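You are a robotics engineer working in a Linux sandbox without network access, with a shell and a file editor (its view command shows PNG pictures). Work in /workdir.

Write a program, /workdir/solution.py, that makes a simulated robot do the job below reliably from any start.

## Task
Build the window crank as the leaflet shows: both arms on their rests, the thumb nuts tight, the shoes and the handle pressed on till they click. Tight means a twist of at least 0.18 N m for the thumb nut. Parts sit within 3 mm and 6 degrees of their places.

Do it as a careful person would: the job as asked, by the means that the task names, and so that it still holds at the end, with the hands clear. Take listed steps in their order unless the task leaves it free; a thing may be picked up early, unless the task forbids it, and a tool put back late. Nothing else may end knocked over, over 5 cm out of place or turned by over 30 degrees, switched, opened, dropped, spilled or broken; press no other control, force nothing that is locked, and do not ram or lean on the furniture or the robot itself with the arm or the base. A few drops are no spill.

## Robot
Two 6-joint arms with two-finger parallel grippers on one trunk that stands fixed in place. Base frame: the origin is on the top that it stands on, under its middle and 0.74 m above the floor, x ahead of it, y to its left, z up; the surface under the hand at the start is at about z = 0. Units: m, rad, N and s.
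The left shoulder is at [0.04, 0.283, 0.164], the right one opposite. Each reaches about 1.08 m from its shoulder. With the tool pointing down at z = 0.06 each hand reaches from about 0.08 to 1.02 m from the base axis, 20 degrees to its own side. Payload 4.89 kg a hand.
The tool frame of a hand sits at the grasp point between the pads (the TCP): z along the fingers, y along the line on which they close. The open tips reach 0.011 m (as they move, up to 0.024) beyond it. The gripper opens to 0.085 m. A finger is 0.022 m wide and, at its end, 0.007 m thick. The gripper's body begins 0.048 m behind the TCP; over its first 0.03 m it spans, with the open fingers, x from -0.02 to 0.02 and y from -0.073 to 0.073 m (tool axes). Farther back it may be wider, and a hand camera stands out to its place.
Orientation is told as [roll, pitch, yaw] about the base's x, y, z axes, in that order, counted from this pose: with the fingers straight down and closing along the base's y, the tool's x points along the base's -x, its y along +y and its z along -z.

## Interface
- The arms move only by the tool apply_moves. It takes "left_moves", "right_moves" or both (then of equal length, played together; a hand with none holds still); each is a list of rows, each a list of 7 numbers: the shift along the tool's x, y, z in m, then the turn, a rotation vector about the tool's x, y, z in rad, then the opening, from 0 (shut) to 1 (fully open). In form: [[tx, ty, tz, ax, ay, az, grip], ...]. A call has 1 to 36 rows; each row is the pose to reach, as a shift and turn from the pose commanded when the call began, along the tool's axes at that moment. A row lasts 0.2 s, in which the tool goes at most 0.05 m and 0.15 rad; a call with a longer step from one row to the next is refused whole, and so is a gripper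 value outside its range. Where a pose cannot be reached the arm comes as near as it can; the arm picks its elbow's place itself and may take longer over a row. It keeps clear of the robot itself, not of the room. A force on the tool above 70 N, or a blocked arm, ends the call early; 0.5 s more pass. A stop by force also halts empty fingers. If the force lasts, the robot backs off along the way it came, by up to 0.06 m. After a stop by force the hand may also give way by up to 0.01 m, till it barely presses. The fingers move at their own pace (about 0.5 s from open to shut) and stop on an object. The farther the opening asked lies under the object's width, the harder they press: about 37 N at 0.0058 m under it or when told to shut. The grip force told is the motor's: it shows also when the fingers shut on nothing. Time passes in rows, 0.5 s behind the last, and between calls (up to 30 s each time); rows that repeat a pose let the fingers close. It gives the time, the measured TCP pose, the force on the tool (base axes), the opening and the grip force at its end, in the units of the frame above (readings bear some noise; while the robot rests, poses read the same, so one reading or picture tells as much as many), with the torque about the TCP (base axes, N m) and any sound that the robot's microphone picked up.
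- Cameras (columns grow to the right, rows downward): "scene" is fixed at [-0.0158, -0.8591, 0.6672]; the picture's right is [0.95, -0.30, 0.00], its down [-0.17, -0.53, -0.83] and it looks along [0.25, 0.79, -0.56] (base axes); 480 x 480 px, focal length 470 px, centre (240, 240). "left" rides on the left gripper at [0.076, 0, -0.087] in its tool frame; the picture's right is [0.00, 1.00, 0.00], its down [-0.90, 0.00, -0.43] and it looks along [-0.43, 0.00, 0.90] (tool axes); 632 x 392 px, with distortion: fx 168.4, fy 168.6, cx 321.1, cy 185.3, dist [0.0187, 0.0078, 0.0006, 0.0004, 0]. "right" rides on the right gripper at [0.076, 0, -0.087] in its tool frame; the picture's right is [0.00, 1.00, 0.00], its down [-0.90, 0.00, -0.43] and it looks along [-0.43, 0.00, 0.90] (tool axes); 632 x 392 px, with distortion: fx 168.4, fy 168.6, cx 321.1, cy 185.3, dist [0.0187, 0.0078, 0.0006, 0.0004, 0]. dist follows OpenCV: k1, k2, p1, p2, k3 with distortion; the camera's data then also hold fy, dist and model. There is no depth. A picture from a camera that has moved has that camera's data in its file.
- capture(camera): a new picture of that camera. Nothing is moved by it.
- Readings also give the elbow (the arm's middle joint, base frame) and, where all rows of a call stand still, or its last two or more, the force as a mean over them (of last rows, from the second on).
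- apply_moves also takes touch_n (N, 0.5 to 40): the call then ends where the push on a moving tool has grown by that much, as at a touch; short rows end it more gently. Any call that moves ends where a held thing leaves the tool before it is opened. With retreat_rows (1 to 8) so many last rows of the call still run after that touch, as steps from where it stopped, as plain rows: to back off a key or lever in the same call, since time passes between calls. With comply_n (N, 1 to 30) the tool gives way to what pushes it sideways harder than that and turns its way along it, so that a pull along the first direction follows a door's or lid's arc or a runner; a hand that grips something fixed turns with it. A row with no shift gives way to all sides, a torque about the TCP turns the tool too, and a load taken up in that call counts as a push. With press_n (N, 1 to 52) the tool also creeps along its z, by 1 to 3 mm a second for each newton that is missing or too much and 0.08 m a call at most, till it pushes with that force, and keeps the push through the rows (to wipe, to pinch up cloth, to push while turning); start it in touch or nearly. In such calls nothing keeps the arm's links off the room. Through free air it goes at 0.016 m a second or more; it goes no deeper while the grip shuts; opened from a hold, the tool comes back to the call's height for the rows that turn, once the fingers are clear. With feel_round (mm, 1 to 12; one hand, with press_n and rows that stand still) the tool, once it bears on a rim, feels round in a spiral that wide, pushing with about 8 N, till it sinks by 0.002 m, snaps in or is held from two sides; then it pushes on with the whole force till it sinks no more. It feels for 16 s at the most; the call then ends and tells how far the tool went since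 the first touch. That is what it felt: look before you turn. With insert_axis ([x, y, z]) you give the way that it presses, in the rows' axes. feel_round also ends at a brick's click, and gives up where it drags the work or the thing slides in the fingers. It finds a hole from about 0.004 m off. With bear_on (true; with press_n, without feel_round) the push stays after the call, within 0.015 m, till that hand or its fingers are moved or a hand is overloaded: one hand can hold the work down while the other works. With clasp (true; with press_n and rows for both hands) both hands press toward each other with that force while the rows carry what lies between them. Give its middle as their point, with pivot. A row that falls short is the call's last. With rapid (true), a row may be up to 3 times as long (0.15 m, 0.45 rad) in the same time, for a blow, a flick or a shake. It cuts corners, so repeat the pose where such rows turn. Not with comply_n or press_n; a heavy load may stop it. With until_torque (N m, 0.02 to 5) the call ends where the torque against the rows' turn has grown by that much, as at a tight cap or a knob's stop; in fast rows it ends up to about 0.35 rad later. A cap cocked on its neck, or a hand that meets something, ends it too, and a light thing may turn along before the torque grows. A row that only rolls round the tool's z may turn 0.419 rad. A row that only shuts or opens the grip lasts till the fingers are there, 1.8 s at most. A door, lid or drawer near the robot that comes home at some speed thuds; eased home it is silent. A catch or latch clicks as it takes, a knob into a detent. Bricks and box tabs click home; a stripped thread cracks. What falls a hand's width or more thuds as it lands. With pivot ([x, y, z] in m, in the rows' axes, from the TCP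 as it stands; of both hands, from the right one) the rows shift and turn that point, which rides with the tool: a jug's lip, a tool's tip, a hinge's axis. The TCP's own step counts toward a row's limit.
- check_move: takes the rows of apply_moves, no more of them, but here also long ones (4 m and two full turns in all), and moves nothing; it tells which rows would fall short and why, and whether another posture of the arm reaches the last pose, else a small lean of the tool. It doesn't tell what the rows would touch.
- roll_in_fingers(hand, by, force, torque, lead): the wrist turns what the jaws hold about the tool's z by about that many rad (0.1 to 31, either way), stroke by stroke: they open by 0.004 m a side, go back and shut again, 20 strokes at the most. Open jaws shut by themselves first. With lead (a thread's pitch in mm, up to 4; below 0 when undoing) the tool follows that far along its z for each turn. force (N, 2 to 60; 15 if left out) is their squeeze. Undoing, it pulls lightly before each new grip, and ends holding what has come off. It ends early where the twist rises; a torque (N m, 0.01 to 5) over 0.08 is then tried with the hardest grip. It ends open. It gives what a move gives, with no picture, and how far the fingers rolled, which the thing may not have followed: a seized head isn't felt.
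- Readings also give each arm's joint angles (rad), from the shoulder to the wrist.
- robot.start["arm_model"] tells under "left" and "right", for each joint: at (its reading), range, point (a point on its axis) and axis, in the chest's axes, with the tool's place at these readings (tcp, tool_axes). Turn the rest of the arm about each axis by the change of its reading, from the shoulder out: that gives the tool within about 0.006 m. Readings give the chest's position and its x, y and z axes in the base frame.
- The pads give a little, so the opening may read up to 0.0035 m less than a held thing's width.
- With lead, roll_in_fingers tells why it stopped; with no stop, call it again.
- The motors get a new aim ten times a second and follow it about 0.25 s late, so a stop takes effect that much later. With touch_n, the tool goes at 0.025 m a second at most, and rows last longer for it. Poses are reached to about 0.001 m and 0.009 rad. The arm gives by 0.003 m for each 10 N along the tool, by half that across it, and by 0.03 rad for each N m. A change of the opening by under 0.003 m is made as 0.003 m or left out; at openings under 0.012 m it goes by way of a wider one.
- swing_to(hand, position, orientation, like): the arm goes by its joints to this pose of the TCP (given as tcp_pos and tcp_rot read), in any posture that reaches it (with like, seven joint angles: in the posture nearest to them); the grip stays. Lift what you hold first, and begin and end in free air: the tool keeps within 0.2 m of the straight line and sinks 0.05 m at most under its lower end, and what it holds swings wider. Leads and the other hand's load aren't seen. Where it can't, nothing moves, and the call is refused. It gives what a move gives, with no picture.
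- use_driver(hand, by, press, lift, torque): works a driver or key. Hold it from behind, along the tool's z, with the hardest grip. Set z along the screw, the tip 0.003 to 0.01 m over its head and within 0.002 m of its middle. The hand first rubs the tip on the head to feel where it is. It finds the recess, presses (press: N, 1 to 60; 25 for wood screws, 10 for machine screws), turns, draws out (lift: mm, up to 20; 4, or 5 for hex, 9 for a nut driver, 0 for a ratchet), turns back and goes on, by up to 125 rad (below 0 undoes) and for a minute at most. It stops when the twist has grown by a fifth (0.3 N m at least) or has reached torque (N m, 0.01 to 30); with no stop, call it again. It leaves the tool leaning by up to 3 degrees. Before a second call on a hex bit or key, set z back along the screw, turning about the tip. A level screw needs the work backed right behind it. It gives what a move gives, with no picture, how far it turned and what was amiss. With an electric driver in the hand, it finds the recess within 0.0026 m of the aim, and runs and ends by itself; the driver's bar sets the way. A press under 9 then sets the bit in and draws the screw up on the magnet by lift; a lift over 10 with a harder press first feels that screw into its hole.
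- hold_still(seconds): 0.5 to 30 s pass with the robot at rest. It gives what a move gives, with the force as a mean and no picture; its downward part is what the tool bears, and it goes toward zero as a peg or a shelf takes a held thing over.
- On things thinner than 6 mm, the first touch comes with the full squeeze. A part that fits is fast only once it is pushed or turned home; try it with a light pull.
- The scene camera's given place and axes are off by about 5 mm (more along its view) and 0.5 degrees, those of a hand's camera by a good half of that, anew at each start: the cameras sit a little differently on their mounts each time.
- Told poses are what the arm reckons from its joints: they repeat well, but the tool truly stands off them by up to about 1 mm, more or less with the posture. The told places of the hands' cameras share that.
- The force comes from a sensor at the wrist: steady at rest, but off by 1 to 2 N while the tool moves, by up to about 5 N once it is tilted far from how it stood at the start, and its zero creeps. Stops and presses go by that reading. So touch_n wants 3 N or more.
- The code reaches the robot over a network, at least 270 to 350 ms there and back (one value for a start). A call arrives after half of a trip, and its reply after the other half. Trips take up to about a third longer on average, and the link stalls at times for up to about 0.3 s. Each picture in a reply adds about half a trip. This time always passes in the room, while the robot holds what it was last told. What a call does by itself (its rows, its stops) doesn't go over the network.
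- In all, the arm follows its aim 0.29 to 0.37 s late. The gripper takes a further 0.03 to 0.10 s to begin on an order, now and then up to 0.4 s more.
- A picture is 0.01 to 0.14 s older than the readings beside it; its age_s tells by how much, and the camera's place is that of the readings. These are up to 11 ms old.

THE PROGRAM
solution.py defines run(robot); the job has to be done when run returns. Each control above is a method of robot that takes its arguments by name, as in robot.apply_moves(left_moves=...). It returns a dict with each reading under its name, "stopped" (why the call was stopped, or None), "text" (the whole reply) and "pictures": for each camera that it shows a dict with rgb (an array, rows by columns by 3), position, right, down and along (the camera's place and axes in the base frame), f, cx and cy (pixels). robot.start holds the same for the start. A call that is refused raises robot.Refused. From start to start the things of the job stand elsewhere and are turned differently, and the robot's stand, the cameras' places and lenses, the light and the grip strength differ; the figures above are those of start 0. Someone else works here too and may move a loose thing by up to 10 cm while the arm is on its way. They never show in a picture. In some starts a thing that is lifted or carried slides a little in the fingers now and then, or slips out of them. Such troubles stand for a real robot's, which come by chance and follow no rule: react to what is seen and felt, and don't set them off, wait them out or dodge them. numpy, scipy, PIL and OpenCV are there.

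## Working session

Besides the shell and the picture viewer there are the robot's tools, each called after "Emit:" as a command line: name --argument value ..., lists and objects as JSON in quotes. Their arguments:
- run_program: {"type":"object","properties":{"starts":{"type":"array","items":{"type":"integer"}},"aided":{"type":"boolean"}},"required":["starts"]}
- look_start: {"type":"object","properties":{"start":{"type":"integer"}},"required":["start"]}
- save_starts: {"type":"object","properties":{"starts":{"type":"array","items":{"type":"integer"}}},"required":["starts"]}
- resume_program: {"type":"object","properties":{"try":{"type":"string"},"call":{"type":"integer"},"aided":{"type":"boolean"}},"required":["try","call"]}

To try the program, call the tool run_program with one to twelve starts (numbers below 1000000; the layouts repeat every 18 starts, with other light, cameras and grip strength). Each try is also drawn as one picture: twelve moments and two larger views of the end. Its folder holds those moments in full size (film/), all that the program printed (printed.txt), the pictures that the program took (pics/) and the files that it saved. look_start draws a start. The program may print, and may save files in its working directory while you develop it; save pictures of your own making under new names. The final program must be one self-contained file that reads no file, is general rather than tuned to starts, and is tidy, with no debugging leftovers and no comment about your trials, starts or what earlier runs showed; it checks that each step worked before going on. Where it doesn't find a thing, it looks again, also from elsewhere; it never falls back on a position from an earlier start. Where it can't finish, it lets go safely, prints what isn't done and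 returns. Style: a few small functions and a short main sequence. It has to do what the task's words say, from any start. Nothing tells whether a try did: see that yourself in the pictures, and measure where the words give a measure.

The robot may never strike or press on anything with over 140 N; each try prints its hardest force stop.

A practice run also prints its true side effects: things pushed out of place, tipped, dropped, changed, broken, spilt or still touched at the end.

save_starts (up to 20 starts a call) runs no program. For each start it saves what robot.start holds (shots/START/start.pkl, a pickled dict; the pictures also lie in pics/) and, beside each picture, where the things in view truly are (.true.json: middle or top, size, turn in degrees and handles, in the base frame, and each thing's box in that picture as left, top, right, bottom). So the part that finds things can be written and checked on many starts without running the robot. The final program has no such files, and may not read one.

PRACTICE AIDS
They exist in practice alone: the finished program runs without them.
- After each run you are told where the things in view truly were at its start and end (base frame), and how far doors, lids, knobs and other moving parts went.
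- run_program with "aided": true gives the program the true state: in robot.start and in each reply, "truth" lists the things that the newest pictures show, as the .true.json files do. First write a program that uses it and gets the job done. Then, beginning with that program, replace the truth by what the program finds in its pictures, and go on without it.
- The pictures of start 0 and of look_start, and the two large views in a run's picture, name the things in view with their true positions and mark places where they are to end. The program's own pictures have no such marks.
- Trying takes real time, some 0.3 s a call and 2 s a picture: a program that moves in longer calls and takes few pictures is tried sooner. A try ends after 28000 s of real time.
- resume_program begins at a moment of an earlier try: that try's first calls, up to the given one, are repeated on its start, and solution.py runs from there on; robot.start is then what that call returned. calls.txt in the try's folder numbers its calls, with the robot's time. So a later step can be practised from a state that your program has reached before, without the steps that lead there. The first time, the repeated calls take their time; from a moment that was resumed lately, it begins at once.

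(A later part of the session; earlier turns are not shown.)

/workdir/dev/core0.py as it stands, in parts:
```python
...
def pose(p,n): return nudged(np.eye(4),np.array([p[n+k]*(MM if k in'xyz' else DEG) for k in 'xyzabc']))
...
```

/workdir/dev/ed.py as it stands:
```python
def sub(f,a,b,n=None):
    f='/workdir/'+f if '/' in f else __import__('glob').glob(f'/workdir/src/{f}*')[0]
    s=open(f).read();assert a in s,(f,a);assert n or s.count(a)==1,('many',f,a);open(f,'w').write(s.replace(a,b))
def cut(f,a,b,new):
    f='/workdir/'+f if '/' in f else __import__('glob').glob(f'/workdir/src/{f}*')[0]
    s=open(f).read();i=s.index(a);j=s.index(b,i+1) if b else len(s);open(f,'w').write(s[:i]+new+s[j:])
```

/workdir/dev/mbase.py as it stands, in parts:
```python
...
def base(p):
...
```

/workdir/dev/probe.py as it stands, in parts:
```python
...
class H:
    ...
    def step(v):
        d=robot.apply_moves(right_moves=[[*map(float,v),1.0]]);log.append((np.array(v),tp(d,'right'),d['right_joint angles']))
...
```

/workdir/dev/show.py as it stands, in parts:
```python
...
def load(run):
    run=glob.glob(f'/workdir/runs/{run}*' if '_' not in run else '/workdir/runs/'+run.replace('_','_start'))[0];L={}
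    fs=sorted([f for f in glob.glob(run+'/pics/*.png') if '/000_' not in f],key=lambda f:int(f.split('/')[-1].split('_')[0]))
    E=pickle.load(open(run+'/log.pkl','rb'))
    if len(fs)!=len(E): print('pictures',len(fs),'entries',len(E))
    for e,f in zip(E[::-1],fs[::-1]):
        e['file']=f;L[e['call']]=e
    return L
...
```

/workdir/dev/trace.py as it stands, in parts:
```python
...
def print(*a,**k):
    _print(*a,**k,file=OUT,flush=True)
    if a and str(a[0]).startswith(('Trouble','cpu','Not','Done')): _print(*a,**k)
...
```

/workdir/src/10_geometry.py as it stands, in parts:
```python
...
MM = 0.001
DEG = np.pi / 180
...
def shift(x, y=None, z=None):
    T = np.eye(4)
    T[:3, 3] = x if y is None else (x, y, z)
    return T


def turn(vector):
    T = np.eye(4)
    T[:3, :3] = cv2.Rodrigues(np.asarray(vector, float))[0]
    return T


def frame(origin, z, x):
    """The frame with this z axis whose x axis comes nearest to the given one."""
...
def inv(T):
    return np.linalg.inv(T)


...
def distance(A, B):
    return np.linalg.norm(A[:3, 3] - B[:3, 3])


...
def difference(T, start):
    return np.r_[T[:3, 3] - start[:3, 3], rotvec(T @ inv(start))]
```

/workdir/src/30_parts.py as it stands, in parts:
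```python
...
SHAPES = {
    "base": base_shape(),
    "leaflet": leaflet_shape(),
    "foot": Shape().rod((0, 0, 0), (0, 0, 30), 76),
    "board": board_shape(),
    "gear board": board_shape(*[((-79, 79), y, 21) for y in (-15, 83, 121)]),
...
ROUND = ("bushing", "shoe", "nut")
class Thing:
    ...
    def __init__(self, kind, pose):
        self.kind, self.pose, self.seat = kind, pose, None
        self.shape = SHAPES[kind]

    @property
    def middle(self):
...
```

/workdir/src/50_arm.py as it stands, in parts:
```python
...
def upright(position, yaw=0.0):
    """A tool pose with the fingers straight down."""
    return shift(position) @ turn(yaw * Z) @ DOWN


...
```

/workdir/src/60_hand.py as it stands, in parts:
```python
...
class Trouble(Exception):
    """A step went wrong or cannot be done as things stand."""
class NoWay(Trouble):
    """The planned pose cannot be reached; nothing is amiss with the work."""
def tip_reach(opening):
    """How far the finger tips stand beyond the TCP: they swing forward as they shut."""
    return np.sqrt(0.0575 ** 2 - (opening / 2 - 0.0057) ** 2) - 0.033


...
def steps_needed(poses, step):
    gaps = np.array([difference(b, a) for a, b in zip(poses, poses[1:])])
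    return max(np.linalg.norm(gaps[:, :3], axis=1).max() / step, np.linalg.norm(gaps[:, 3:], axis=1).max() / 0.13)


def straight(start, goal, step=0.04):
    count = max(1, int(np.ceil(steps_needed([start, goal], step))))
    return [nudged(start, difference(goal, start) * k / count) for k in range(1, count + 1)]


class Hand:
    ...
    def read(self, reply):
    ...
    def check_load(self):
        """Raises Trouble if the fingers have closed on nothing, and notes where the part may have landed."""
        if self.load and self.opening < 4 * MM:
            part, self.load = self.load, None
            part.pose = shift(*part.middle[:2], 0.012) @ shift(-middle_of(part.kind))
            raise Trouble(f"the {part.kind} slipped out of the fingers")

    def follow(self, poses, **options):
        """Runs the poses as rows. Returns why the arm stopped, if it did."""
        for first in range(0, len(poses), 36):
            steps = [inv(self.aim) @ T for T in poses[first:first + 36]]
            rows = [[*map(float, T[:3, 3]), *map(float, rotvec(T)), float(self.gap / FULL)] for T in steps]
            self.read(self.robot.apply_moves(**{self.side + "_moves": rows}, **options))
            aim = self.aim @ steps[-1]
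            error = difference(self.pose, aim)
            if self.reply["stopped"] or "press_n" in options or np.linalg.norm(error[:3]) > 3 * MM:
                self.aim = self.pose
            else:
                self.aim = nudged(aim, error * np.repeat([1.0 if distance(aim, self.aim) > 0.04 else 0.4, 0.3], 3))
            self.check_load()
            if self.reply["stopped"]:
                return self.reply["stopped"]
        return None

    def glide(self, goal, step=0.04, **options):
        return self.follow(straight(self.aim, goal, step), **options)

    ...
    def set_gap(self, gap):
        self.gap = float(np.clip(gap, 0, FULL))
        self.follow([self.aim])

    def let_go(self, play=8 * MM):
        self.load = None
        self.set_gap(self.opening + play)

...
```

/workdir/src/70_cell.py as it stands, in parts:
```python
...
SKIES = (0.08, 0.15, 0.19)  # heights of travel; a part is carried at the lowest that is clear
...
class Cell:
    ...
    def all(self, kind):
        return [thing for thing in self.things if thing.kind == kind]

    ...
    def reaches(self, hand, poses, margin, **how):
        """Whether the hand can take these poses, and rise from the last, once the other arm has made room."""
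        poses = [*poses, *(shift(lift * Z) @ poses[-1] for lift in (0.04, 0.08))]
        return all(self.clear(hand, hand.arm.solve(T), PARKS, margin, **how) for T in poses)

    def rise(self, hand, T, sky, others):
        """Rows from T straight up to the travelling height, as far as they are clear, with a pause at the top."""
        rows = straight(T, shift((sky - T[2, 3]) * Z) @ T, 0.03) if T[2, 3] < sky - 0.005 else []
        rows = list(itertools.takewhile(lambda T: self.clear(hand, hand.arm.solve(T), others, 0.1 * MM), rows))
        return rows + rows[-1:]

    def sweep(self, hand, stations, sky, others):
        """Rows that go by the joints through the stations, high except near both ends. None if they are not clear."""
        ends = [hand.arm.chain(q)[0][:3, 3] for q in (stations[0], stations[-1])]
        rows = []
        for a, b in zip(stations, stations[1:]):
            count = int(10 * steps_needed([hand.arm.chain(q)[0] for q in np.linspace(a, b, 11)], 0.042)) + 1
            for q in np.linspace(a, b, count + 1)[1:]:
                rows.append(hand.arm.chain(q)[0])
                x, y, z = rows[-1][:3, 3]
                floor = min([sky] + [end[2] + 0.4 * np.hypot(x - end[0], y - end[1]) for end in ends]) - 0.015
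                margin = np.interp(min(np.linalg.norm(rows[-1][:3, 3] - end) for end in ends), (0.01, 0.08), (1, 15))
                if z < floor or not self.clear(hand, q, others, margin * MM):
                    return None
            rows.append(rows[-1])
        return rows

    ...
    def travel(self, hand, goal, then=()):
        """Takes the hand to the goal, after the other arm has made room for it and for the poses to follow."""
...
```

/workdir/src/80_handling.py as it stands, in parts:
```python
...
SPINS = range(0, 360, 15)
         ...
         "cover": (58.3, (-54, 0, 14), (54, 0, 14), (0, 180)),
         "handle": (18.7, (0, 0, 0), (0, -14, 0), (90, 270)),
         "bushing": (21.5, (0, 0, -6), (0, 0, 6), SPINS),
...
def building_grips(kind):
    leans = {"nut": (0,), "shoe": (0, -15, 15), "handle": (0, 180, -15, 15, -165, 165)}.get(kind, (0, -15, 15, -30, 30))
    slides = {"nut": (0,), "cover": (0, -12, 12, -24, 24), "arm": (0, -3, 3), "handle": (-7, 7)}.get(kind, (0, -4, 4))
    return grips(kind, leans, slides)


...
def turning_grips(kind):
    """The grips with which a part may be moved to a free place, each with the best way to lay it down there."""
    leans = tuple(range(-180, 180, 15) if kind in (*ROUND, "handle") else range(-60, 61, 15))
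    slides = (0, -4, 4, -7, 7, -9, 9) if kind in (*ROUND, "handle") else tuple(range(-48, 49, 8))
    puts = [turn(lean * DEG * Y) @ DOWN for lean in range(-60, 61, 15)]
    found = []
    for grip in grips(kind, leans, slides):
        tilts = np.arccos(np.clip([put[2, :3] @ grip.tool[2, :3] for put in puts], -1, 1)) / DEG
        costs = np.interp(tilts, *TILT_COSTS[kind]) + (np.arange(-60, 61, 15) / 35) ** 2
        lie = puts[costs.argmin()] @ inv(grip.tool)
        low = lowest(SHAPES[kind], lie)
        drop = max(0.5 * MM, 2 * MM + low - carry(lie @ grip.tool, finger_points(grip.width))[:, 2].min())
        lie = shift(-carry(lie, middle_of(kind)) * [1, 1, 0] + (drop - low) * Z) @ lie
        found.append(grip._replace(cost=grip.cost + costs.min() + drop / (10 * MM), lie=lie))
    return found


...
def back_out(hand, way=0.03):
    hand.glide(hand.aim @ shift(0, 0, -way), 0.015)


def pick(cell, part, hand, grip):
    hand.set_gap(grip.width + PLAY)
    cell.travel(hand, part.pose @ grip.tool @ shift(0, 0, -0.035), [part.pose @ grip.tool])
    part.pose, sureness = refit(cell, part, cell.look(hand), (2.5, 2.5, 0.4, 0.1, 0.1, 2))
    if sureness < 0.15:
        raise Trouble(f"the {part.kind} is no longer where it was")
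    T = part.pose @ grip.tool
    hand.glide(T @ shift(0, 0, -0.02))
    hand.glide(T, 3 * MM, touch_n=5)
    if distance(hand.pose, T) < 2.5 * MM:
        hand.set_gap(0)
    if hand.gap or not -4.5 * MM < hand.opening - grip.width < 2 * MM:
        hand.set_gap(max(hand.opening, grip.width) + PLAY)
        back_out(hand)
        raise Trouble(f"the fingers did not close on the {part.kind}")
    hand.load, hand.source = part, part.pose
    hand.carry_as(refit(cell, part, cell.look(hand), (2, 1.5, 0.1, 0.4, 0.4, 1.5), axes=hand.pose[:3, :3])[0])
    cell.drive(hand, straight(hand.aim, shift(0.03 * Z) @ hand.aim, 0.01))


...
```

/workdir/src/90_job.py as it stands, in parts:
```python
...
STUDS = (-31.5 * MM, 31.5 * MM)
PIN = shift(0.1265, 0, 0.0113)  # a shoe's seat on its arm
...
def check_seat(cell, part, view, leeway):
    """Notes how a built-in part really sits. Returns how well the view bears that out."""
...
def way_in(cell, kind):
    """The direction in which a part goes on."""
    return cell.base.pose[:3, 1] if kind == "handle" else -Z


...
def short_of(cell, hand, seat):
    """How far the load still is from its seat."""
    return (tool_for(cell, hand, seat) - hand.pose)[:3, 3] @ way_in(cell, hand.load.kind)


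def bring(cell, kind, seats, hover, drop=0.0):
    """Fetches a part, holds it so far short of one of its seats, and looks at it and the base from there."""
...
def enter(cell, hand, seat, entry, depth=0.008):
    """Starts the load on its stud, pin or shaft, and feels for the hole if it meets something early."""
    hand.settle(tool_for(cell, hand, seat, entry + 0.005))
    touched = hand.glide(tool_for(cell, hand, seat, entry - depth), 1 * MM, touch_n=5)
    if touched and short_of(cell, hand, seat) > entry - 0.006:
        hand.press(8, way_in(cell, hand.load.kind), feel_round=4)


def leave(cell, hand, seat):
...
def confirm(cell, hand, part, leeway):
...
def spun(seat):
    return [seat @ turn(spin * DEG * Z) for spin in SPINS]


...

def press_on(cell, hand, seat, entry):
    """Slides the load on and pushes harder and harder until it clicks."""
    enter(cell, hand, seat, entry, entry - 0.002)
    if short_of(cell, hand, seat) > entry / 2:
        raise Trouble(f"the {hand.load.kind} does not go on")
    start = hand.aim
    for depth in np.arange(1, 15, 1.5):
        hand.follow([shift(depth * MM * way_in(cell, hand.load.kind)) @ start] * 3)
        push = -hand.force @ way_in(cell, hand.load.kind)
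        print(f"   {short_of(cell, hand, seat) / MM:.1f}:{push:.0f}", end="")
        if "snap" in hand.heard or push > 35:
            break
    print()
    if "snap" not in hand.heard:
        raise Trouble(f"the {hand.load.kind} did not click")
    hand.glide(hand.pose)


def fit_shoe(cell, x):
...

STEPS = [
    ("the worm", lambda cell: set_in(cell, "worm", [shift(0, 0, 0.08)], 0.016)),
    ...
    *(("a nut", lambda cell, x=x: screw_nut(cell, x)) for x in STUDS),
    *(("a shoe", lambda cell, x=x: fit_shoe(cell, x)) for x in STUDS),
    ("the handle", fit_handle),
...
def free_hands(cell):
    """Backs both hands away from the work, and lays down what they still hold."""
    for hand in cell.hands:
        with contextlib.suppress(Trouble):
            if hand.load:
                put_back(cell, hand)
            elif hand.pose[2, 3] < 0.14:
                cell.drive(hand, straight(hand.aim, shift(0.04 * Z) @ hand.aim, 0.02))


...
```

```bash
cd /workdir; python3 - <<'E'
exec(open('dev/ed.py').read())
sub('60','''        if self.load and self.opening < 4 * MM:''','''        if self.load and self.opening < 0.6 * self.load.width:''')
sub('60','''        """Raises Trouble if the fingers have closed on nothing, and notes''','''        """Raises Trouble if the fingers have lost their load, and notes''')
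sub('60','''        for first in range(0, len(poses), 36):
            steps = [inv(self.aim) @ T for T in poses[first:first + 36]]
''','''        while poses:
            poses = [T for a, b in zip([self.aim, *poses], poses) for T in straight(a, b, 0.048)]
            steps, poses = [inv(self.aim) @ T for T in poses[:36]], poses[36:]
''')
sub('60','''            if self.reply["stopped"]:
                return self.reply["stopped"]
''','''            if self.reply["stopped"] or distance(self.pose, aim) > 0.02 and not options:
                return self.reply["stopped"] or "it fell short"
''')
sub('60','axis=1).max() / 0.13)','axis=1).max() / 0.14)')
sub('30','''        self.shape = SHAPES[kind]
''','''        self.shape = SHAPES[kind]
        self.width = 0.0  # between the pads, while it is held
''')
sub('80','hand.load, hand.source = part, part.pose','hand.load, hand.source, part.width = part, part.pose, grip.width')
sub('70','''        """Rows from T straight up to the travelling height, as far as they are clear, with a pause at the top."""
        rows = straight(T, shift((sky - T[2, 3]) * Z) @ T, 0.03) if T[2, 3] < sky - 0.005 else []
''','''        """Rows from T straight up to the travelling height, as far as they are clear, with a pause at the top."""
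        lift = max(sky - T[2, 3], min(0.035, SKIES[-1] - T[2, 3]))
        rows = straight(T, shift(lift * Z) @ T, 0.02) if lift > 0.005 else []
''')
sub('70','(0.01, 0.08), (1, 15))','(0.01, 0.05), (4, 15))')
sub('80','"handle": (18.7, (0, 0, 0), (0, -14, 0), (90, 270)),','"handle": (6.1, (13, -18.25, 0), (35, -18.25, 0), (0, 180)),')
sub('80','"handle": (-7, 7)}','"handle": (0,)}')
sub('80','if kind in (*ROUND, "handle") else tuple(range(-48, 49, 8))','if kind in (*ROUND, "handle") else tuple(range(-48, 49, 8))')
cut('90','def press_on','STEPS = [','''def push_home(hand, way, what):
    """Pushes harder and harder until there is a click."""
    start = hand.aim
    for depth in np.arange(1, 15, 1.5):
        if "snap" in hand.heard or -hand.force @ way > 35:
            break
        hand.follow([shift(depth * MM * way) @ start] * 3)
        print(f"   {(hand.pose - start)[:3, 3] @ way / MM:.1f}:{-hand.force @ way:.0f}:{hand.opening / MM:.1f}", end="")
    print()
    hand.glide(hand.pose)
    if "snap" not in hand.heard:
        raise Trouble(f"the {what} did not click")


def slide_on(cell, hand, seat, entry):
    enter(cell, hand, seat, entry, entry - 0.002)
    print(f"   short {short_of(cell, hand, seat) / MM:.1f}")
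    if short_of(cell, hand, seat) > entry / 2:
        raise Trouble(f"the {hand.load.kind} does not go on")


def built(cell, kind, x):
    """The part of the kind that is built in on this side of the base."""
    return next(part for part in cell.all(kind) if part.seat is not None and part.seat[0, 3] * x > 0)


def set_shoe(cell, x):
    arm = built(cell, "arm", x)
    hand, seat, view = bring(cell, "shoe", spun(arm.seat @ PIN), 0.025)
    check_seat(cell, arm, view, (0.4, 0.4, 0.3, 0.05, 0.05, 1.5))
    seat[:3, 3] = (arm.seat @ PIN)[:3, 3]
    slide_on(cell, hand, seat, 0.011)
    confirm(cell, hand, leave(cell, hand, seat), (1, 1.5, 2, 0.5, 0.5, 0.5))


def press_shoe(cell, x):
    """Presses the shoe down with the shut fingers' tips."""
    shoe = built(cell, "shoe", x)
    poses = [(hand, upright(shoe.middle + (0.009 + tip_reach(0)) * Z, yaw * DEG)) for hand in cell.hands for yaw in SPINS]
    for hand, T in sorted(poses, key=lambda pair: np.linalg.norm(difference(pair[1], pair[0].pose) * [9, 9, 9, 1, 1, 1])):
        if cell.reaches(hand, [T], MM, gaps=[0]):
            hand.set_gap(0)
            cell.travel(hand, shift(0.01 * Z) @ T, [T])
            hand.heard = ""
            hand.glide(shift(-0.004 * Z) @ T, 2 * MM, touch_n=5)
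            push_home(hand, -Z, "shoe")
            return back_out(hand)
    raise NoWay("no hand can reach the shoe")


def fit_handle(cell):
    worm, hanging = cell.all("worm")[0], frame([0, -0.052, 0.08], X, -Z)
    hand, seat, view = bring(cell, "handle", [hanging @ turn(roll * DEG * Y) for roll in (-90, 90, -75, 75, -60, 60)], 0.024)
    check_seat(cell, worm, view, (0.7, 1, 0.3, 0.3, 0.1, 1))
    axis = worm.seat @ shift(0, 0, -0.08)
    slide_on(cell, hand, axis @ seat, 0.014)
    push_home(hand, way_in(cell, "handle"), "handle")
    confirm(cell, hand, leave(cell, hand, axis @ hanging), (1, 2, 1, 1, 8, 1))


''')
sub('90','''    *(("a shoe", lambda cell, x=x: fit_shoe(cell, x)) for x in STUDS),''','''    *(("a shoe", lambda cell, x=x, step=step: step(cell, x)) for x in STUDS for step in (set_shoe, press_shoe)),''')
sub('90','''            elif hand.pose[2, 3] < 0.14:
''','''            elif hand.pose[2, 3] < 0.14:
                hand.let_go()
''')
E
./mk /workdir/runs/023_start58/ck8.pkl; grep '== step' runs/023_start58/trace.txt runs/023_start59/trace.txt | tr '\n' ' '
```

```text
RESUME='/workdir/runs/023_start58/ck8.pkl'
STOP=99
runs/023_start58/trace.txt:== step 0 at call 43 runs/023_start58/trace.txt:== step 1 at call 68 runs/023_start58/trace.txt:== step 2 at call 90 runs/023_start58/trace.txt:== step 3 at call 112 runs/023_start58/trace.txt:== step 4 at call 139 runs/023_start58/trace.txt:== step 5 at call 163 runs/023_start58/trace.txt:== step 6 at call 206 runs/023_start58/trace.txt:== step 7 at call 236 runs/023_start58/trace.txt:== step 8 at call 289 runs/023_start58/trace.txt:== step 9 at call 320 runs/023_start58/trace.txt:== step 10 at call 346 runs/023_start59/trace.txt:== step 0 at call 46 runs/023_start59/trace.txt:== step 1 at call 71 runs/023_start59/trace.txt:==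 step 2 at call 115 runs/023_start59/trace.txt:== step 3 at call 160 runs/023_start59/trace.txt:== step 4 at call 188 runs/023_start59/trace.txt:== step 5 at call 215 runs/023_start59/trace.txt:== step 6 at call 240 runs/023_start59/trace.txt:== step 7 at call 270 runs/023_start59/trace.txt:== step 8 at call 318 runs/023_start59/trace.txt:== step 9 at call 348 runs/023_start59/trace.txt:== step 10 at call 411 
```

Emit:
resume_program --try "023_start58" --call 289 --aided true

```text
start 58: the program ran to its end; ended at 1257 s after 99 calls; force stops 0; side effects: none; picture: runs/024_start58/film.png
truly, at the start (base frame, m): crank operator base middle [0.316, 0.018, 0.056], turned -107.0 degrees; bushing middle [0.407, 0.43, 0.006], turned 13.0 degrees; gear arm middle [0.373, 0.37, 0.028], turned 180.0 degrees; bushing middle [0.489, 0.353, 0.006], turned 92.0 degrees; gear arm middle [0.373, 0.28, 0.028], turned 180.0 degrees; worm shaft middle [0.405, -0.235, 0.025], turned -90.0 degrees; gear cover middle [0.305, -0.285, 0.018], turned -90.0 degrees; slide shoe middle [0.492, 0.293, 0.007], turned -118.0 degrees; thumb nut middle [0.398, -0.274, 0.018], turned 146.0 degrees; thumb nut middle [0.263, -0.385, 0.01], turned -47.0 degrees; crank handle middle [0.219, -0.286, 0.019], turned -20.0 degrees; leaflet middle [0.594, 0.012, 0.133], turned -91.0 degrees; gear parts board middle [0.33, 0.325, 0.011], turned -90.0 degrees; faucet body middle [0.4, 0.69, 0.071], turned -90.0 degrees
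truly, at the end (base frame, m): crank operator base middle [0.316, 0.018, 0.056], turned -107.0 degrees; gear arm middle [0.29, -0.067, 0.085], turned -106.0 degrees; gear arm middle [0.342, 0.102, 0.085], turned 73.0 degrees; worm shaft middle [0.302, 0.022, 0.08], turned -96.0 degrees; gear cover middle [0.316, 0.017, 0.092], turned -107.0 degrees; slide shoe middle [0.363, 0.167, 0.089], turned 120.0 degrees; thumb nut middle [0.325, 0.048, 0.109], turned -161.0 degrees; slide shoe middle [0.271, -0.133, 0.089], turned 61.0 degrees; thumb nut middle [0.306, -0.013, 0.109], turned 31.0 degrees; crank handle middle [0.245, 0.04, 0.053], turned -107.0 degrees; worm parts board middle [0.33, -0.285, 0.013], turned -90.0 degrees; leaflet middle [0.594, 0.012, 0.133], turned -91.0 degrees; gear parts board middle [0.33, 0.325, 0.011], turned -90.0 degrees
cpu 10 calls 388
```

```bash
cd /workdir; cut -c1-220 runs/024_start58/trace.txt | head -70
```

```text
== step 8 at call 289
a shoe
 #294 inspect shoe True [492.5 292.5   7.7] tilt0 2s ERR[ 0.5 -0.5  0.4] t0/0
  plan shoe 0s left cost0.3 lean0/0 goal[362.3 169.5  88.1] tilt0
  #299 refit shoe d[-0.7  1.1  0.3] r[-0. -0. -0.] s0.58 ERR[-0.1  0.6  0.7] t0/0
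  #303 refit shoe held d[-0.1 -0.5 -0. ] r[0.1 0.  0. ] s0.37 ERR[-0.1  0.1 -0.7] t0/0
  #304 picked o17.5
  #306 refit base d[-0.6 -1.4  0.1] r[ 0.   0.  -0.1] s0.63 ERR[-1.  -0.9 -0.6] t0/0
  #306 HOLD shoe x0 d[ 0.4 -0.6  0.3] r[ 0.   0.7 -0. ] ev-6>7 ERR[ 0.5 -0.7 -1.1] t0/1 0s
  #306 refit arm held d[0.2 0.3 0.1] r[-0.   0.  -0.4] s0.67 ERR[ 2.2  0.1 -0.8] t0/0
   short 2.7
  #315 refit base d[ 0.4 -0.  -0. ] r[0.  0.  0.1] s0.63 ERR[-0.6 -0.9 -0.6] t0/0
  #315 refit shoe held d[-1.4 -0.4  5.4] r[0.  0.3 0. ] s0.55 ERR[-2.  -0.2  3.5] t0/0
== step 9 at call 315
a shoe
  #318 apply l {'touch_n': 5} p[363.4 167.1 121.1] f[-0.7 -0.4  1.1] o0.0 stopped in row 7 (left hand): touch
   0.1:3:0.0   0.3:8:0.0   0.4:14:0.0  #322 apply l {} p[364.  167.  119.3] f[-2.2  2.3 24. ] o0.0 heard: snap
   1.8:24:0.0
== step 10 at call 324
a shoe
 #330 inspect shoe True [221.5 356.6  16.6] tilt0 2s ERR[ 0.5 -0.4  0.3] t0/0
  plan shoe 0s right cost0.3 lean0/0 goal[ 268.6 -133.7   88.8] tilt0
  #333 refit shoe d[-0.3 -0.4  0.3] r[-0. -0.  0.] s0.76 ERR[ 0.3 -0.8  0.6] t0/0
  #337 refit shoe held d[-0.4  0.3  0. ] r[-0.1  0.2  0. ] s0.51 ERR[ 0.3 -0.2 -0.6] t0/0
  #338 picked o17.5
  #340 refit base d[ 0.2  2.4 -0.2] r[0. 0. 0.] s0.74 ERR[-0.2  0.4 -0.7] t0/0
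  #340 HOLD shoe x-0 d[-0.1  0.1  0.2] r[-0.   0.8  0. ] ev17>19 ERR[ 0.2 -0.2 -0.3] t0/1 0s
  #340 refit arm held d[ 0.  -0.3 -0. ] r[-0.  0.  1.] s0.72 ERR[-2.  -0.5 -0.7] t0/0
   short 2.4
  #349 refit base d[ 0.1  0.2 -0.1] r[0. 0. 0.] s0.63 ERR[-0.2  0.6 -0.8] t0/0
  #349 refit shoe held d[1.1 0.1 2.8] r[-0.1 -0.3 -0. ] s0.58 ERR[1.  0.8 1.2] t0/0
== step 11 at call 349
a shoe
  #352 apply r {'touch_n': 5} p[ 271.4 -131.5  121.2] f[-0.4 -0.4  1.2] o0.0 stopped in row 7 (right hand): touch
   0.1:3:0.0   0.3:8:0.0   0.4:14:0.0  #356 apply r {} p[ 271.6 -131.2  119.5] f[-2.5 -2.5 24.6] o0.0 heard: snap
   1.7:25:0.0
== step 12 at call 358
the handle
 #363 inspect handle True [ 241.9 -259.4   18.2] tilt0 2s ERR[ 0.  -1.1 -0.8] t90/0
  plan handle 0s left cost-0.0 lean0/0 goal[266.   35.1  79.2] tilt0
  #367 refit handle d[-0.3  0.7 -0. ] r[ 0.  -0.   0.5] s0.70 ERR[-0.  -0.6 -0.8] t90/0
  #371 refit handle held d[ 0.2 -0.5 -0. ] r[-0.1  0.  -0.4] s0.54 ERR[ 0.5 -0.4  0.8] t90/0
  #372 picked o6.8
  #374 refit base d[ 0.3 -1.6  0. ] r[ 0.   0.  -0.5] s0.55 ERR[-0.1  0.1 -1. ] t0/0
  #374 HOLD handle x24 d[-0.1 -0.1 -0.2] r[ 0.2 -1.4  0.2] ev22>26 ERR[-0.4 -0.3  0.2] t90/1 1s
  #374 refit worm held d[-0.4 -0.5 -0.2] r[ 0.1 -0.  -1.3] s0.45 ERR[-0.7  0.1 -1. ] t90/0
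  #380 apply l {'touch_n': 5} p[231.7  21.   96. ] f[-2.2 -1.5 -0.6] o6.8 stopped in row 13 (left hand): touch
  #381 apply l {'press_n': 8, 'feel_round': 4} p[242.1  17.   96. ] f[-3.1 -0.9 -0.2] o7.2 the left tool went since the first touch: [0.0098, -0.0039, -0.0002] | stopped in row 2 (left hand): it sank and bears again, or 
   short -0.8
   0.1:5:7.2   0.5:11:7.2  #384 apply l {} p[243.5  15.8  96.3] f[-14.6   1.6   3.2] o7.2 heard: snap
   1.7:14:7.2
  #388 refit base d[-0.6  0.3  0.2] r[ 0.  -0.  -0.2] s0.48 ERR[-0.7  0.4 -0.7] t0/0
  #388 refit handle held d[2.4 1.  0.4] r[-0.3  1.1  1. ] s0.63 ERR[-0.8 -1.1  0.1] t90/91
== step 13 at call 388
cpu 10 calls 388
```

```bash
cd /workdir; for k in worm bushing arm cover nut; do for r in runs/023_start5[4-9]; do grep -A3 -E '^   short' $r/trace.txt | grep -E "refit $k held|short" | grep -B1 "refit $k" | grep -v '^--' | tr -d '\n' | sed 's/ *short/\nshort/g' | sed 's/#[0-9]* refit//; s/held//' | tr -s ' '; done; done | grep . | cut -c1-110
```

```text
short -2.1 worm d[ 0.2 -0.6 -1.6] r[-0. -0. 0.6] s0.51 ERR[ 0.7 -0.3 -1.4] t90/0
short -2.5 worm d[ 0.6 -0.2 -2.8] r[0.5 0. 0.2] s0.60 ERR[-0.1 -0.7 -2.9] t90/1
short -1.8 worm d[ 0.3 0.2 -2.2] r[0.3 0. 0.6] s0.56 ERR[ 0.8 0.9 -2.6] t90/0
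short -2.0 worm d[ 0.2 -0.1 -1.4] r[ 0.3 -0. 0. ] s0.56 ERR[ 0.1 -0.3 -1.3] t90/0
short -1.4 worm d[ 0. -0.4 -1.4] r[0.5 0. 0.9] s0.48 ERR[ 0.2 -0.3 -1.7] t90/0
short -3.0 worm d[ 0.8 0.8 -1.8] r[ 0. -0. -0.] s0.51 ERR[ 0.2 -0.3 -1.4] t90/0
short 15.1 bushing d[-0.2 -0.6 0.2] r[-0.4 1.3 -0. ] s0.55 ERR[-1.1 -0. 0.5] t180/1
short 14.7 bushing d[0.4 0.2 0.1] r[-0.9 -0.9 -0. ] s0.65 ERR[-1.1 1.2 0.1] t0/1
short 15.5 bushing d[-0.5 -0.2 -0.6] r[-0.3 -0.3 -0. ] s0.59 ERR[-0.1 -0.2 -1.2] t0/1
short 15.2 bushing d[ 0.2 -0.5 -0.2] r[-0.7 -1.2 0. ] s0.50 ERR[-0.4 -0.7 -0.4] t0/1
short 15.0 bushing d[-0.1 -0.1 1. ] r[-0.3 0.4 -0. ] s0.57 ERR[-0.6 -1.2 0.7] t0/0
short 15.9 bushing d[ 0.6 -0.2 0.4] r[ 0.7 1. -0. ] s0.69 ERR[ 0. -0.6 0. ] t0/1
short 14.9 bushing d[0.3 0. 0.6] r[ 0.9 0.9 -0. ] s0.53 ERR[-1. -0.1 0.1] t0/1
short 15.3 bushing d[0.1 0.2 0.4] r[-0.2 -1.2 -0. ] s0.49 ERR[ 0.8 -0. -0.1] t0/1
short 15.0 bushing d[-0.3 0.7 -0.9] r[-0.5 -0.8 -0. ] s0.71 ERR[-0.4 0.3 -1.4] t0/1
short 14.8 bushing d[ 0.2 0.7 -1.6] r[-0.5 -0.3 0. ] s0.59 ERR[-0.3 0.5 -2. ] t0/1
short 14.7 bushing d[ 0.2 -0. -0.8] r[0.2 1.1 0. ] s0.57 ERR[ 0.2 0.2 -0.7] t0/1
short 15.1 bushing d[-0.1 -0.2 -0.9] r[ 0.4 0.9 -0. ] s0.58 ERR[-0.3 0.8 -1. ] t0/1
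short -0.6 arm d[-0.3 0.2 -0.7] r[0.1 0.3 0. ] s0.76 ERR[ 1.3 0.5 -0.1] t0/0
short 0.2 arm d[ 0. 0.4 -0.4] r[-0. -0.6 -0. ] s0.71 ERR[-1.2 1.2 0.6] t0/1
short 1.4 arm d[-0.5 -0.1 -0.4] r[0.3 0.1 0.2] s0.79 ERR[ 1.3 -0.1 -0.7] t0/0
short 3.2 arm d[0.2 0.4 1. ] r[-0.2 -2.2 -0.7] s0.77 ERR[-2. -0.5 0.1] t3/2
short 0.4 arm d[-0. 0.3 -1.5] r[-0. 0.9 -0. ] s0.79 ERR[ 1. 1.3 -1.2] t0/1
short 0.0 arm d[ 0.2 0.2 -1.1] r[ 0.1 -0.5 -0.4] s0.78 ERR[-1.2 -0.2 -1.1] t0/0
short -0.9 arm d[-0.1 0.5 -1.1] r[ 0. -0.4 0.2] s0.51 ERR[ 1.1 -0.5 -1.5] t0/0
short -0.5 arm d[0.3 0.4 0.1] r[0.2 0.5 0.3] s0.50 ERR[-0.6 -0. -0.4] t0/1
short -1.0 arm d[-0.1 -0.6 -1.5] r[0.2 0.1 0.1] s0.67 ERR[ 1.2 0.1 -1.9] t0/0
short -0.4 arm d[0.4 0.4 0.2] r[ 0. 0.2 -0. ] s0.52 ERR[-2.2 0.1 -0.2] t0/0
short -0.5 arm d[-0.5 -0.2 -0.7] r[ 0. -0.3 -0.2] s0.73 ERR[ 1.4 -0.3 -0.7] t0/0
short -0.2 arm d[ 0.3 -0.3 -0.3] r[ 0.1 0.3 -0.3] s0.54 ERR[-0.8 1.3 -0.6] t0/0
short 0.0 cover d[-0.2 0.2 -0.1] r[-0. -0.3 0. ] s0.70 ERR[ 0.3 0.3 -0.4] t0/0
short -0.6 cover d[0.5 0.2 0.1] r[-0.1 0.5 0.1] s0.69 ERR[ 0.3 -0.1 -1. ] t0/0
short -0.0 cover d[-0.5 0.3 -0.3] r[0. 0.2 0.4] s0.76 ERR[-0.6 -0.1 -1.6] t0/0
short -0.5 cover d[-0.4 -0.1 -0.4] r[ 0.1 -0.3 0.3] s0.75 ERR[-0.3 -0.5 -1.4] t0/0
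short 0.3 cover d[ 0.8 0.4 -0.1] r[-0.4 0.2 0.2] s0.76 ERR[ 0.4 -0.3 -1.3] t0/0
short 0.3 cover d[-0.5 -0.7 -0.2] r[ 0.3 -0.4 0.4] s0.71 ERR[-0. 0.6 -1. ] t0/0
short -3.2 nut d[-0.3 0.4 -1.2] r[-0. -0. 0.] s0.65 ERR[ 0.1 0.3 -0.9] t0/0
short -3.3 nut d[ 0.1 0.4 -1.2] r[0.1 0. 0. ] s0.65 ERR[ 0.2 0.4 -0.9] t0/0
short -2.7 nut d[-0.1 0.2 0.5] r[0.1 0.2 0. ] s0.77 ERR[ 0.7 0.3 -0.4] t0/0
short -3.2 nut d[ 0.4 -0.1 0.2] r[0.1 0. 0. ] s0.73 ERR[-0. 0. -0.5] t0/0
short -2.5 nut d[-0.7 -0.6 1.9] r[-0.1 -0.1 0. ] s0.79 ERR[ 0.4 -0.7 1. ] t0/0
short -1.1 nut d[-0.1 -0.2 0.4] r[-0. -0.1 0. ] s0.83 ERR[-0.5 -0.8 -0.6] t0/0
short -4.2 nut d[-0.6 0.1 -0.4] r[ 0.2 -0.2 0. ] s0.77 ERR[-1. 0.5 -0.8] t0/0
short -3.2 nut d[-0.1 0.1 -0.9] r[0. 0. 0.] s0.84 ERR[-1.6 -0.1 -1.3] t0/0
short -4.2 nut d[-0. -0.4 -1.1] r[ 0.3 -0. 0. ] s0.78 ERR[ 0.3 -0.2 -1.8] t0/0
short 12.5 nut d[ 0.4 -0.5 -4.9] r[0.2 0.1 0. ] s0.76 ERR[-0.3 0.1 -5.8] t180/0
short -3.2 nut d[-0.2 -0.1 -0.1] r[-0.1 0. -0. ] s0.75 ERR[ 0.8 -0.5 -0.6] t0/0
short -0.4 nut d[ 0.5 0.3 -0.7] r[-0.1 0.2 0. ] s0.74 ERR[ 0.9 0.3 -1. ] t0/0
```

```bash
cd /workdir; grep -h -E 'HOLD' runs/023_start5[4-9]/trace.txt | grep -v -E 'shoe|handle' | tr -s ' ' | sed 's/ *#[0-9]* HOLD//' | sort -s -k1,1 | cut -c1-110; grep -h -E 'roll_' runs/023_start55/trace.txt | cut -c1-420
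```

```text
 arm x52 d[1.1 0. 0.1] r[0.3 1.7 0. ] ev33>40 ERR[ 1.8 -0.4 0.5] t0/2 1s
 arm x51 d[-0. 0.2 -0.2] r[-0.1 -0.3 -0. ] ev30>34 ERR[ 1.6 1.2 -0.4] t0/1 1s
 arm x49 d[ 0.8 -0.3 -0.6] r[ 0.2 2.2 -0.2] ev35>50 ERR[ 1.8 -0.6 1. ] t0/2 1s
 arm x53 d[ 2. 0.5 -1.8] r[-0.2 -1. -0.1] ev7>35 ERR[ 2.2 -0.2 -0.9] t1/1 1s
 arm x51 d[ 0. 0.1 -0.5] r[0.1 0.4 0. ] ev41>44 ERR[ 1.1 -1. -0. ] t0/1 1s
 arm x51 d[0.2 0.3 0. ] r[-0.1 -0. -0.1] ev39>52 ERR[1.2 0.2 0.6] t1/0 1s
 arm x50 d[ 2.4 -0.3 0.4] r[-0. 2.4 -0.1] ev13>36 ERR[2.2 0.3 1.6] t0/2 1s
 arm x51 d[ 1.5 -1.1 0.3] r[-0. 2.5 -0.1] ev-28>22 ERR[ 1. -0.6 1.5] t0/3 1s
 arm x51 d[ 0.5 -0.9 0.6] r[ 0.2 1.5 -0.1] ev-20>44 ERR[ 1.4 -0.1 1.7] t0/2 1s
 arm x52 d[ 1.1 -0. -0.2] r[0.1 1.3 0.1] ev42>49 ERR[1.5 0.2 1.6] t1/1 1s
 arm x51 d[ 0.7 0.3 -0.3] r[ 0.1 1.1 -0.2] ev22>42 ERR[ 1.3 -0. 0.5] t1/1 1s
 arm x51 d[ 1. 0.8 -0.1] r[0.2 1.6 0.1] ev-7>51 ERR[1. 0.5 1.1] t0/2 1s
 bushing x-0 d[-0. 0.2 0.4] r[-0. 3. 0.] ev-18>-11 ERR[-0.7 0.2 0.3] t180/3 0s
 bushing x0 d[ 0. -0.1 0.2] r[-0.1 2. -0. ] ev2>6 ERR[-0.1 1.1 -0.6] t0/2 0s
 bushing x-0 d[-0.1 -0. 0.2] r[-0. 2.5 0. ] ev14>20 ERR[-0.4 0.2 0. ] t1/3 0s
 bushing x0 d[-0. 0.1 0.5] r[0. 0.3 0. ] ev5>10 ERR[-0.4 0.6 0.7] t0/0 0s
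 bushing x-0 d[-0. -0.2 0.1] r[-0. 1.5 -0. ] ev11>13 ERR[-0.4 0.4 1. ] t0/2 0s
 bushing x4 d[0.1 0.7 0.3] r[ 0.1 -1.4 -0. ] ev5>38 ERR[-0.1 0.5 1.2] t0/1 0s
 bushing x-1 d[-0.3 -0. 0.1] r[ 0. 0.1 -0. ] ev19>24 ERR[-1.5 -0.6 0.6] t0/0 0s
 bushing x-0 d[-0.6 -0.7 0.1] r[-0.1 3.7 -0. ] ev-11>7 ERR[ 0.1 -0.8 0.6] t0/4 0s
 bushing x-2 d[-1.2 -0.3 -0.8] r[-0. 1.4 0. ] ev-30>9 ERR[-0.9 0.5 0.9] t0/1 0s
 bushing x-0 d[-0.2 0.1 0.1] r[ 0.2 -0.8 0. ] ev14>18 ERR[-0.2 0.6 0.2] t0/1 0s
 bushing x-1 d[-0.1 0.2 0.2] r[ 0.2 0.7 -0. ] ev9>11 ERR[-0. -0.3 1. ] t0/1 0s
 bushing x1 d[-0.1 -0.7 0.1] r[-0. -1.3 0. ] ev5>25 ERR[ 0.9 -0.4 -0.7] t0/1 0s
 cover x-0 d[ 0.2 -0.9 0.7] r[-0.2 -0.1 -0.1] ev-24>63 ERR[ 0.1 -0.1 -0.2] t0/0 1s
 cover x0 d[ 0.4 -0. 0.3] r[ 0.1 -0.1 -0. ] ev45>65 ERR[0.2 0.2 1.3] t0/0 1s
 cover x1 d[ 0.2 0.2 -0.2] r[-0. -0. 0.1] ev65>80 ERR[0.1 0.9 0.9] t0/0 1s
 cover x0 d[1.3 0.9 0.3] r[ 0.1 -0. 0.1] ev-36>66 ERR[0.6 0.5 0.9] t0/0 1s
 cover x0 d[-0.3 -0.6 -0.2] r[ 0.2 -0.1 -0. ] ev24>76 ERR[ 0.2 -0.1 0.5] t1/0 1s
 cover x0 d[ 0.1 -0.1 -0.1] r[-0.1 -0.2 0.1] ev68>78 ERR[-0.1 -0.9 0.7] t0/0 1s
 nut x-1 d[-0.4 -0.4 0.2] r[-0.1 1.1 0. ] ev15>32 ERR[-1.4 -0.3 0.8] t0/1 0s
 nut x-1 d[-0.4 -0.1 0.6] r[-0.1 1. 0. ] ev20>29 ERR[-1.5 0.3 0.7] t0/1 0s
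 nut x-0 d[ 0. -0.3 0.1] r[-0.1 0.3 0. ] ev34>39 ERR[-0.4 -0.6 0.4] t1/0 0s
 nut x-0 d[ 0.2 -0.5 0.4] r[-0.1 1.1 -0. ] ev16>38 ERR[-0.9 -0.6 0.6] t0/1 0s
 nut x0 d[-0.2 -0.4 0.2] r[ 0. 0. -0.] ev31>39 ERR[0.4 0.5 0.6] t1/0 0s
 nut x0 d[0.2 0. 0.7] r[ 0. 0.4 -0. ] ev-1>30 ERR[0. 0.9 0.7] t1/0 0s
 nut x-1 d[0. 0.3 0.5] r[-0.1 1.4 0. ] ev34>47 ERR[-1.4 -0.7 1.2] t2/1 0s
 nut x-1 d[-0.4 0.2 0.5] r[0. 2.4 0. ] ev21>35 ERR[-0.7 0.2 0.5] t1/3 0s
 nut x-0 d[ 0.1 -0.1 0.5] r[ 0. 1.1 -0. ] ev24>37 ERR[0. 0.1 0.8] t1/1 0s
 nut x1 d[-0. -0.1 1. ] r[ 0.1 4.2 -0. ] ev-16>3 ERR[ 3.2 -0.9 2.4] t180/4 0s
 nut x-0 d[ 0. -0.2 0.5] r[-0.1 1.1 0. ] ev27>38 ERR[-0.8 -0.2 0.3] t1/1 0s
 nut x0 d[-0.5 -0.2 0.2] r[-0.1 1. -0. ] ev19>36 ERR[-0.5 0.3 -0. ] t0/1 0s
 worm x51 d[0.3 0.4 0.9] r[-0. 1.3 -0.3] ev3>14 ERR[-0. -0.2 1. ] t90/1 1s
 worm x50 d[-0.1 -1.2 1.8] r[0. 0.7 1.1] ev-8>6 ERR[-0.9 -0. 2.3] t90/1 1s
 worm x51 d[-0.3 0.2 1.4] r[-0. -1. -0.] ev-2>14 ERR[0.4 0.7 2. ] t90/1 1s
 worm x51 d[ 0.1 -0. 0.1] r[ 0. -1.4 0.2] ev-3>17 ERR[-0.4 -0.9 1.9] t90/2 1s
 worm x51 d[0.2 0.4 1.1] r[ 0. -0.5 -0.7] ev-2>17 ERR[-0.2 -0.4 1.3] t90/1 1s
 worm x51 d[ 0.8 -0.4 0.9] r[-0. -2.4 0.3] ev-21>6 ERR[ 0.2 -0. 3.2] t89/3 1s
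  #245 roll_ r {} p[321.   45.5 132.4] f[-0.2 -0.2  1. ] o38.9 fingers rolled: 18.326 | strokes: 7
  #246 roll_ r {} p[321.1  45.6 128.5] f[-0.3  0.3  1. ] o38.4 fingers rolled: 15.708 | strokes: 6
  #247 roll_ r {} p[321.1  45.4 126.3] f[0.1 0.  1.1] o38.9 fingers rolled: 3.997 | strokes: 4 | stopped: the twist at the wrist rose to the torque asked for
  #296 roll_ r {} p[319.3 -18.2 130.7] f[ 0.1 -0.1  0.5] o38.9 fingers rolled: 18.326 | strokes: 7
  #297 roll_ r {} p[319.3 -18.  126.4] f[-0.1  0.1  0.8] o38.0 fingers rolled: 15.708 | strokes: 6
  #298 roll_ r {} p[319.6 -17.9 125.2] f[ 0.  -0.3  0.8] o38.0 fingers rolled: 3.56 | strokes: 4 | stopped: the twist at the wrist rose to the torque asked for
```

```bash
cd /workdir; sed -n '/== step 5/,/== step 8/p' runs/023_start58/trace.txt | cut -c1-170
```

```text
== step 5 at call 163
the cover
 #169 inspect cover True [ 305.  -284.6    8.3] tilt0 2s ERR[ 0.   0.4 -0.7] t0/0
  plan cover 0s left cost0.1 lean0/0 goal[316.5  18.6  82. ] tilt0
  #172 refit cover d[-0.  -0.2 -0.3] r[-0.  0. -0.] s0.77 ERR[-0.   0.2 -1. ] t0/0
  #176 refit cover held d[ 0.1 -0.8 -0. ] r[ 0.1 -0.1 -0. ] s0.74 ERR[0.3 0.2 1. ] t0/0
  #177 picked o58.1
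  #178 apply l {} p[ 329.8 -204.6  120. ] f[-0.1 -0.8  0.3] o0.0 stopped in row 5 (left hand): the held thing left the tool
Trouble: the cover slipped out of the fingers
 #186 inspect cover True [ 303.6 -281.5    8.1] tilt0 3s ERR[ 0.6  0.5 -0.9] t0/0
  plan cover 0s left cost0.1 lean0/0 goal[316.5  18.6  82. ] tilt0
  #189 refit cover d[ 0.  -0.5 -0.3] r[-0.  -0.  -0.1] s0.75 ERR[ 0.6 -0.  -1.1] t0/0
  #193 refit cover held d[ 0.5 -0.5 -0. ] r[ 0.2 -0.3  0. ] s0.73 ERR[0.5 0.2 1.1] t0/0
  #194 picked o58.1
  #196 refit base d[-0.3  0.1 -0.3] r[-0.  0.  0.] s0.72 ERR[ 0.1  0.6 -0.5] t0/0
  #196 HOLD cover x0 d[-0.3 -0.6 -0.2] r[ 0.2 -0.1 -0. ] ev24>76 ERR[ 0.2 -0.1  0.5] t1/0 1s
  #203 apply l {'touch_n': 8} p[316.8  17.8 111.7] f[-0.7 -0.8  0. ] o58.1 stopped in row 14 (left hand): touch
   short 0.3
  #206 refit base d[ 0.1 -0.1  0.1] r[-0.  0. -0.] s0.69 ERR[ 0.3  0.5 -0.3] t0/0
  #206 refit cover held d[ 0.8  0.4 -0.1] r[-0.4  0.2  0.2] s0.76 ERR[ 0.4 -0.3 -1.3] t0/0
== step 6 at call 206
a nut
 #211 inspect nut True [ 398.1 -273.4   20.3] tilt0 2s ERR[ 0.1  0.6 -0.8] t0/0
  plan nut 0s right cost0.3 lean0/0 goal[325.8  48.7 111.2] tilt0
  #216 refit nut d[-0.1 -0.9  0.1] r[0. 0. 0.] s0.68 ERR[ 0.  -0.3 -0.6] t0/0
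  #220 refit nut held d[-0.4 -0.5  0. ] r[ 0.   0.1 -0. ] s0.50 ERR[-0.1  0.2  0.7] t1/0
  #221 picked o25.1
  #223 refit base d[0.1 0.4 0.2] r[-0.  0.  0.] s0.55 ERR[ 0.6 -0.1  0. ] t0/0
  #223 HOLD nut x-0 d[ 0.1 -0.1  0.5] r[ 0.   1.1 -0. ] ev24>37 ERR[0.  0.1 0.8] t1/1 0s
  #229 apply r {'touch_n': 5} p[325.9  47.9 136.7] f[ 0.5 -0.5  0.5] o25.1 stopped in row 13 (right hand): touch
  #230 apply r {'press_n': 8, 'feel_round': 4} p[325.9  47.7 136.3] f[0.2 0.9 1.2] o25.1 the right tool went since the first touch: [0.0001, -0.0002, -0.0004] | stopped i
  #231 roll_ r {} p[325.6  47.3 132.2] f[ 0.3 -0.1  0.4] o38.4 fingers rolled: 18.326 | strokes: 7
  #232 roll_ r {} p[325.1  47.7 127.8] f[0.3 0.1 0.4] o38.4 fingers rolled: 15.708 | strokes: 6
  #233 roll_ r {} p[324.9  47.7 124.9] f[ 0.1 -0.4  0.5] o38.4 fingers rolled: 7.697 | strokes: 8 | stopped: the twist at the wrist rose to the torque asked for
   short -4.2
  #236 refit base d[-0.8 -0.5 -0.2] r[ 0.  -0.   0.3] s0.57 ERR[-0.1 -0.6 -0.2] t0/0
  #236 refit nut held d[-0.  -0.4 -1.1] r[ 0.3 -0.   0. ] s0.78 ERR[ 0.3 -0.2 -1.8] t0/0
== step 7 at call 236
a nut
 #243 inspect nut True [ 263.3 -385.7   12.8] tilt12 5s ERR[ 0.4 -0.  -0.2] t10/12
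  plan nut 1s left cost1.0 lean3/15 goal[ 370.  -461.7   11.9] tilt0
  #248 refit nut d[-0.   0.6 -0.2] r[-0.   0.   0.6] s0.73 ERR[ 0.3  0.6 -0.5] t10/12
  #252 refit nut held d[-0.7 -0.1  0. ] r[ 0.1 -0.1 -0.5] s0.61 ERR[-0.2  0.2  0.5] t11/12
  #253 picked o25.5
  #254 apply l {} p[ 369.8 -460.9   57.3] f[-0.5 -1.4 -0.2] o0.0 stopped in row 8 (left hand): the held thing left the tool
Trouble: the nut slipped out of the fingers
 #263 inspect nut True [ 341.1 -400.5   11.1] tilt0 3s ERR[ 0.1 -0.5 -1. ] t180/0
  plan nut 0s right cost0.3 lean0/0 goal[306.5 -11.6 111.3] tilt0
  #266 refit nut d[ 0.4  2.  -0.7] r[ 0. -0.  0.] s0.39 ERR[ 0.5  1.5 -1.8] t180/0
  #270 refit nut held d[ 1.5 -0.3  0. ] r[-0.   0.1  0. ] s0.44 ERR[ 3.1 -0.2  1.8] t180/0
  #271 picked o25.5
  #273 refit base d[-0.4  0.3  0. ] r[0.  0.  0.1] s0.51 ERR[-0.5 -0.3 -0.2] t0/0
  #273 HOLD nut x1 d[-0.  -0.1  1. ] r[ 0.1  4.2 -0. ] ev-16>3 ERR[ 3.2 -0.9  2.4] t180/4 0s
  #279 apply r {'touch_n': 5} p[306.2 -11.6 139.8] f[-0.4 -0.4 -0.1] o25.5 stopped in row 11 (right hand): touch
  #280 apply r {'press_n': 8, 'feel_round': 4} p[304.2 -14.7 126.4] f[-0.2  0.4  1.9] o25.1 the right tool went since the first touch: [-0.0024, -0.0037, -0.0128] | stopp
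  #281 roll_ r {} p[304.4 -14.3 136.6] f[ 0.5 -0.3  0.5] o16.0 fingers rolled: 15.184 | strokes: 6 | stopped: the grip shut on nothing
  #282 roll_ r {} p[303.7 -15.2 140.2] f[ 0.  -0.4  0. ] o23.9 fingers rolled: 18.85 | strokes: 7
  #283 roll_ r {} p[303.1 -15.1 141.9] f[-0.2 -0.6  0.2] o0.0 fingers rolled: 0.0 | strokes: 0 | stopped: the grip shut on nothing
  #284 roll_ r {} p[303. -15. 142.] f[-0.1 -0.4 -0.1] o0.0 fingers rolled: 0.0 | strokes: 0 | stopped: the jaws are shut, and hold nothing
  #285 roll_ r {} p[303. -15. 142.] f[-0.2 -0.2  0. ] o0.0 fingers rolled: 0.0 | strokes: 0 | stopped: the jaws are shut, and hold nothing
  #286 roll_ r {} p[303. -15. 142.] f[-0.1 -0.2  0. ] o0.0 fingers rolled: 0.0 | strokes: 0 | stopped: the jaws are shut, and hold nothing
   short 12.5
  #289 refit base d[ 0.3 -0.2 -0.4] r[-0.   0.  -0.2] s0.91 ERR[-0.2 -0.5 -0.5] t0/0
  #289 refit nut held d[ 0.4 -0.5 -4.9] r[0.2 0.1 0. ] s0.76 ERR[-0.3  0.1 -5.8] t180/0
== step 8 at call 289
```

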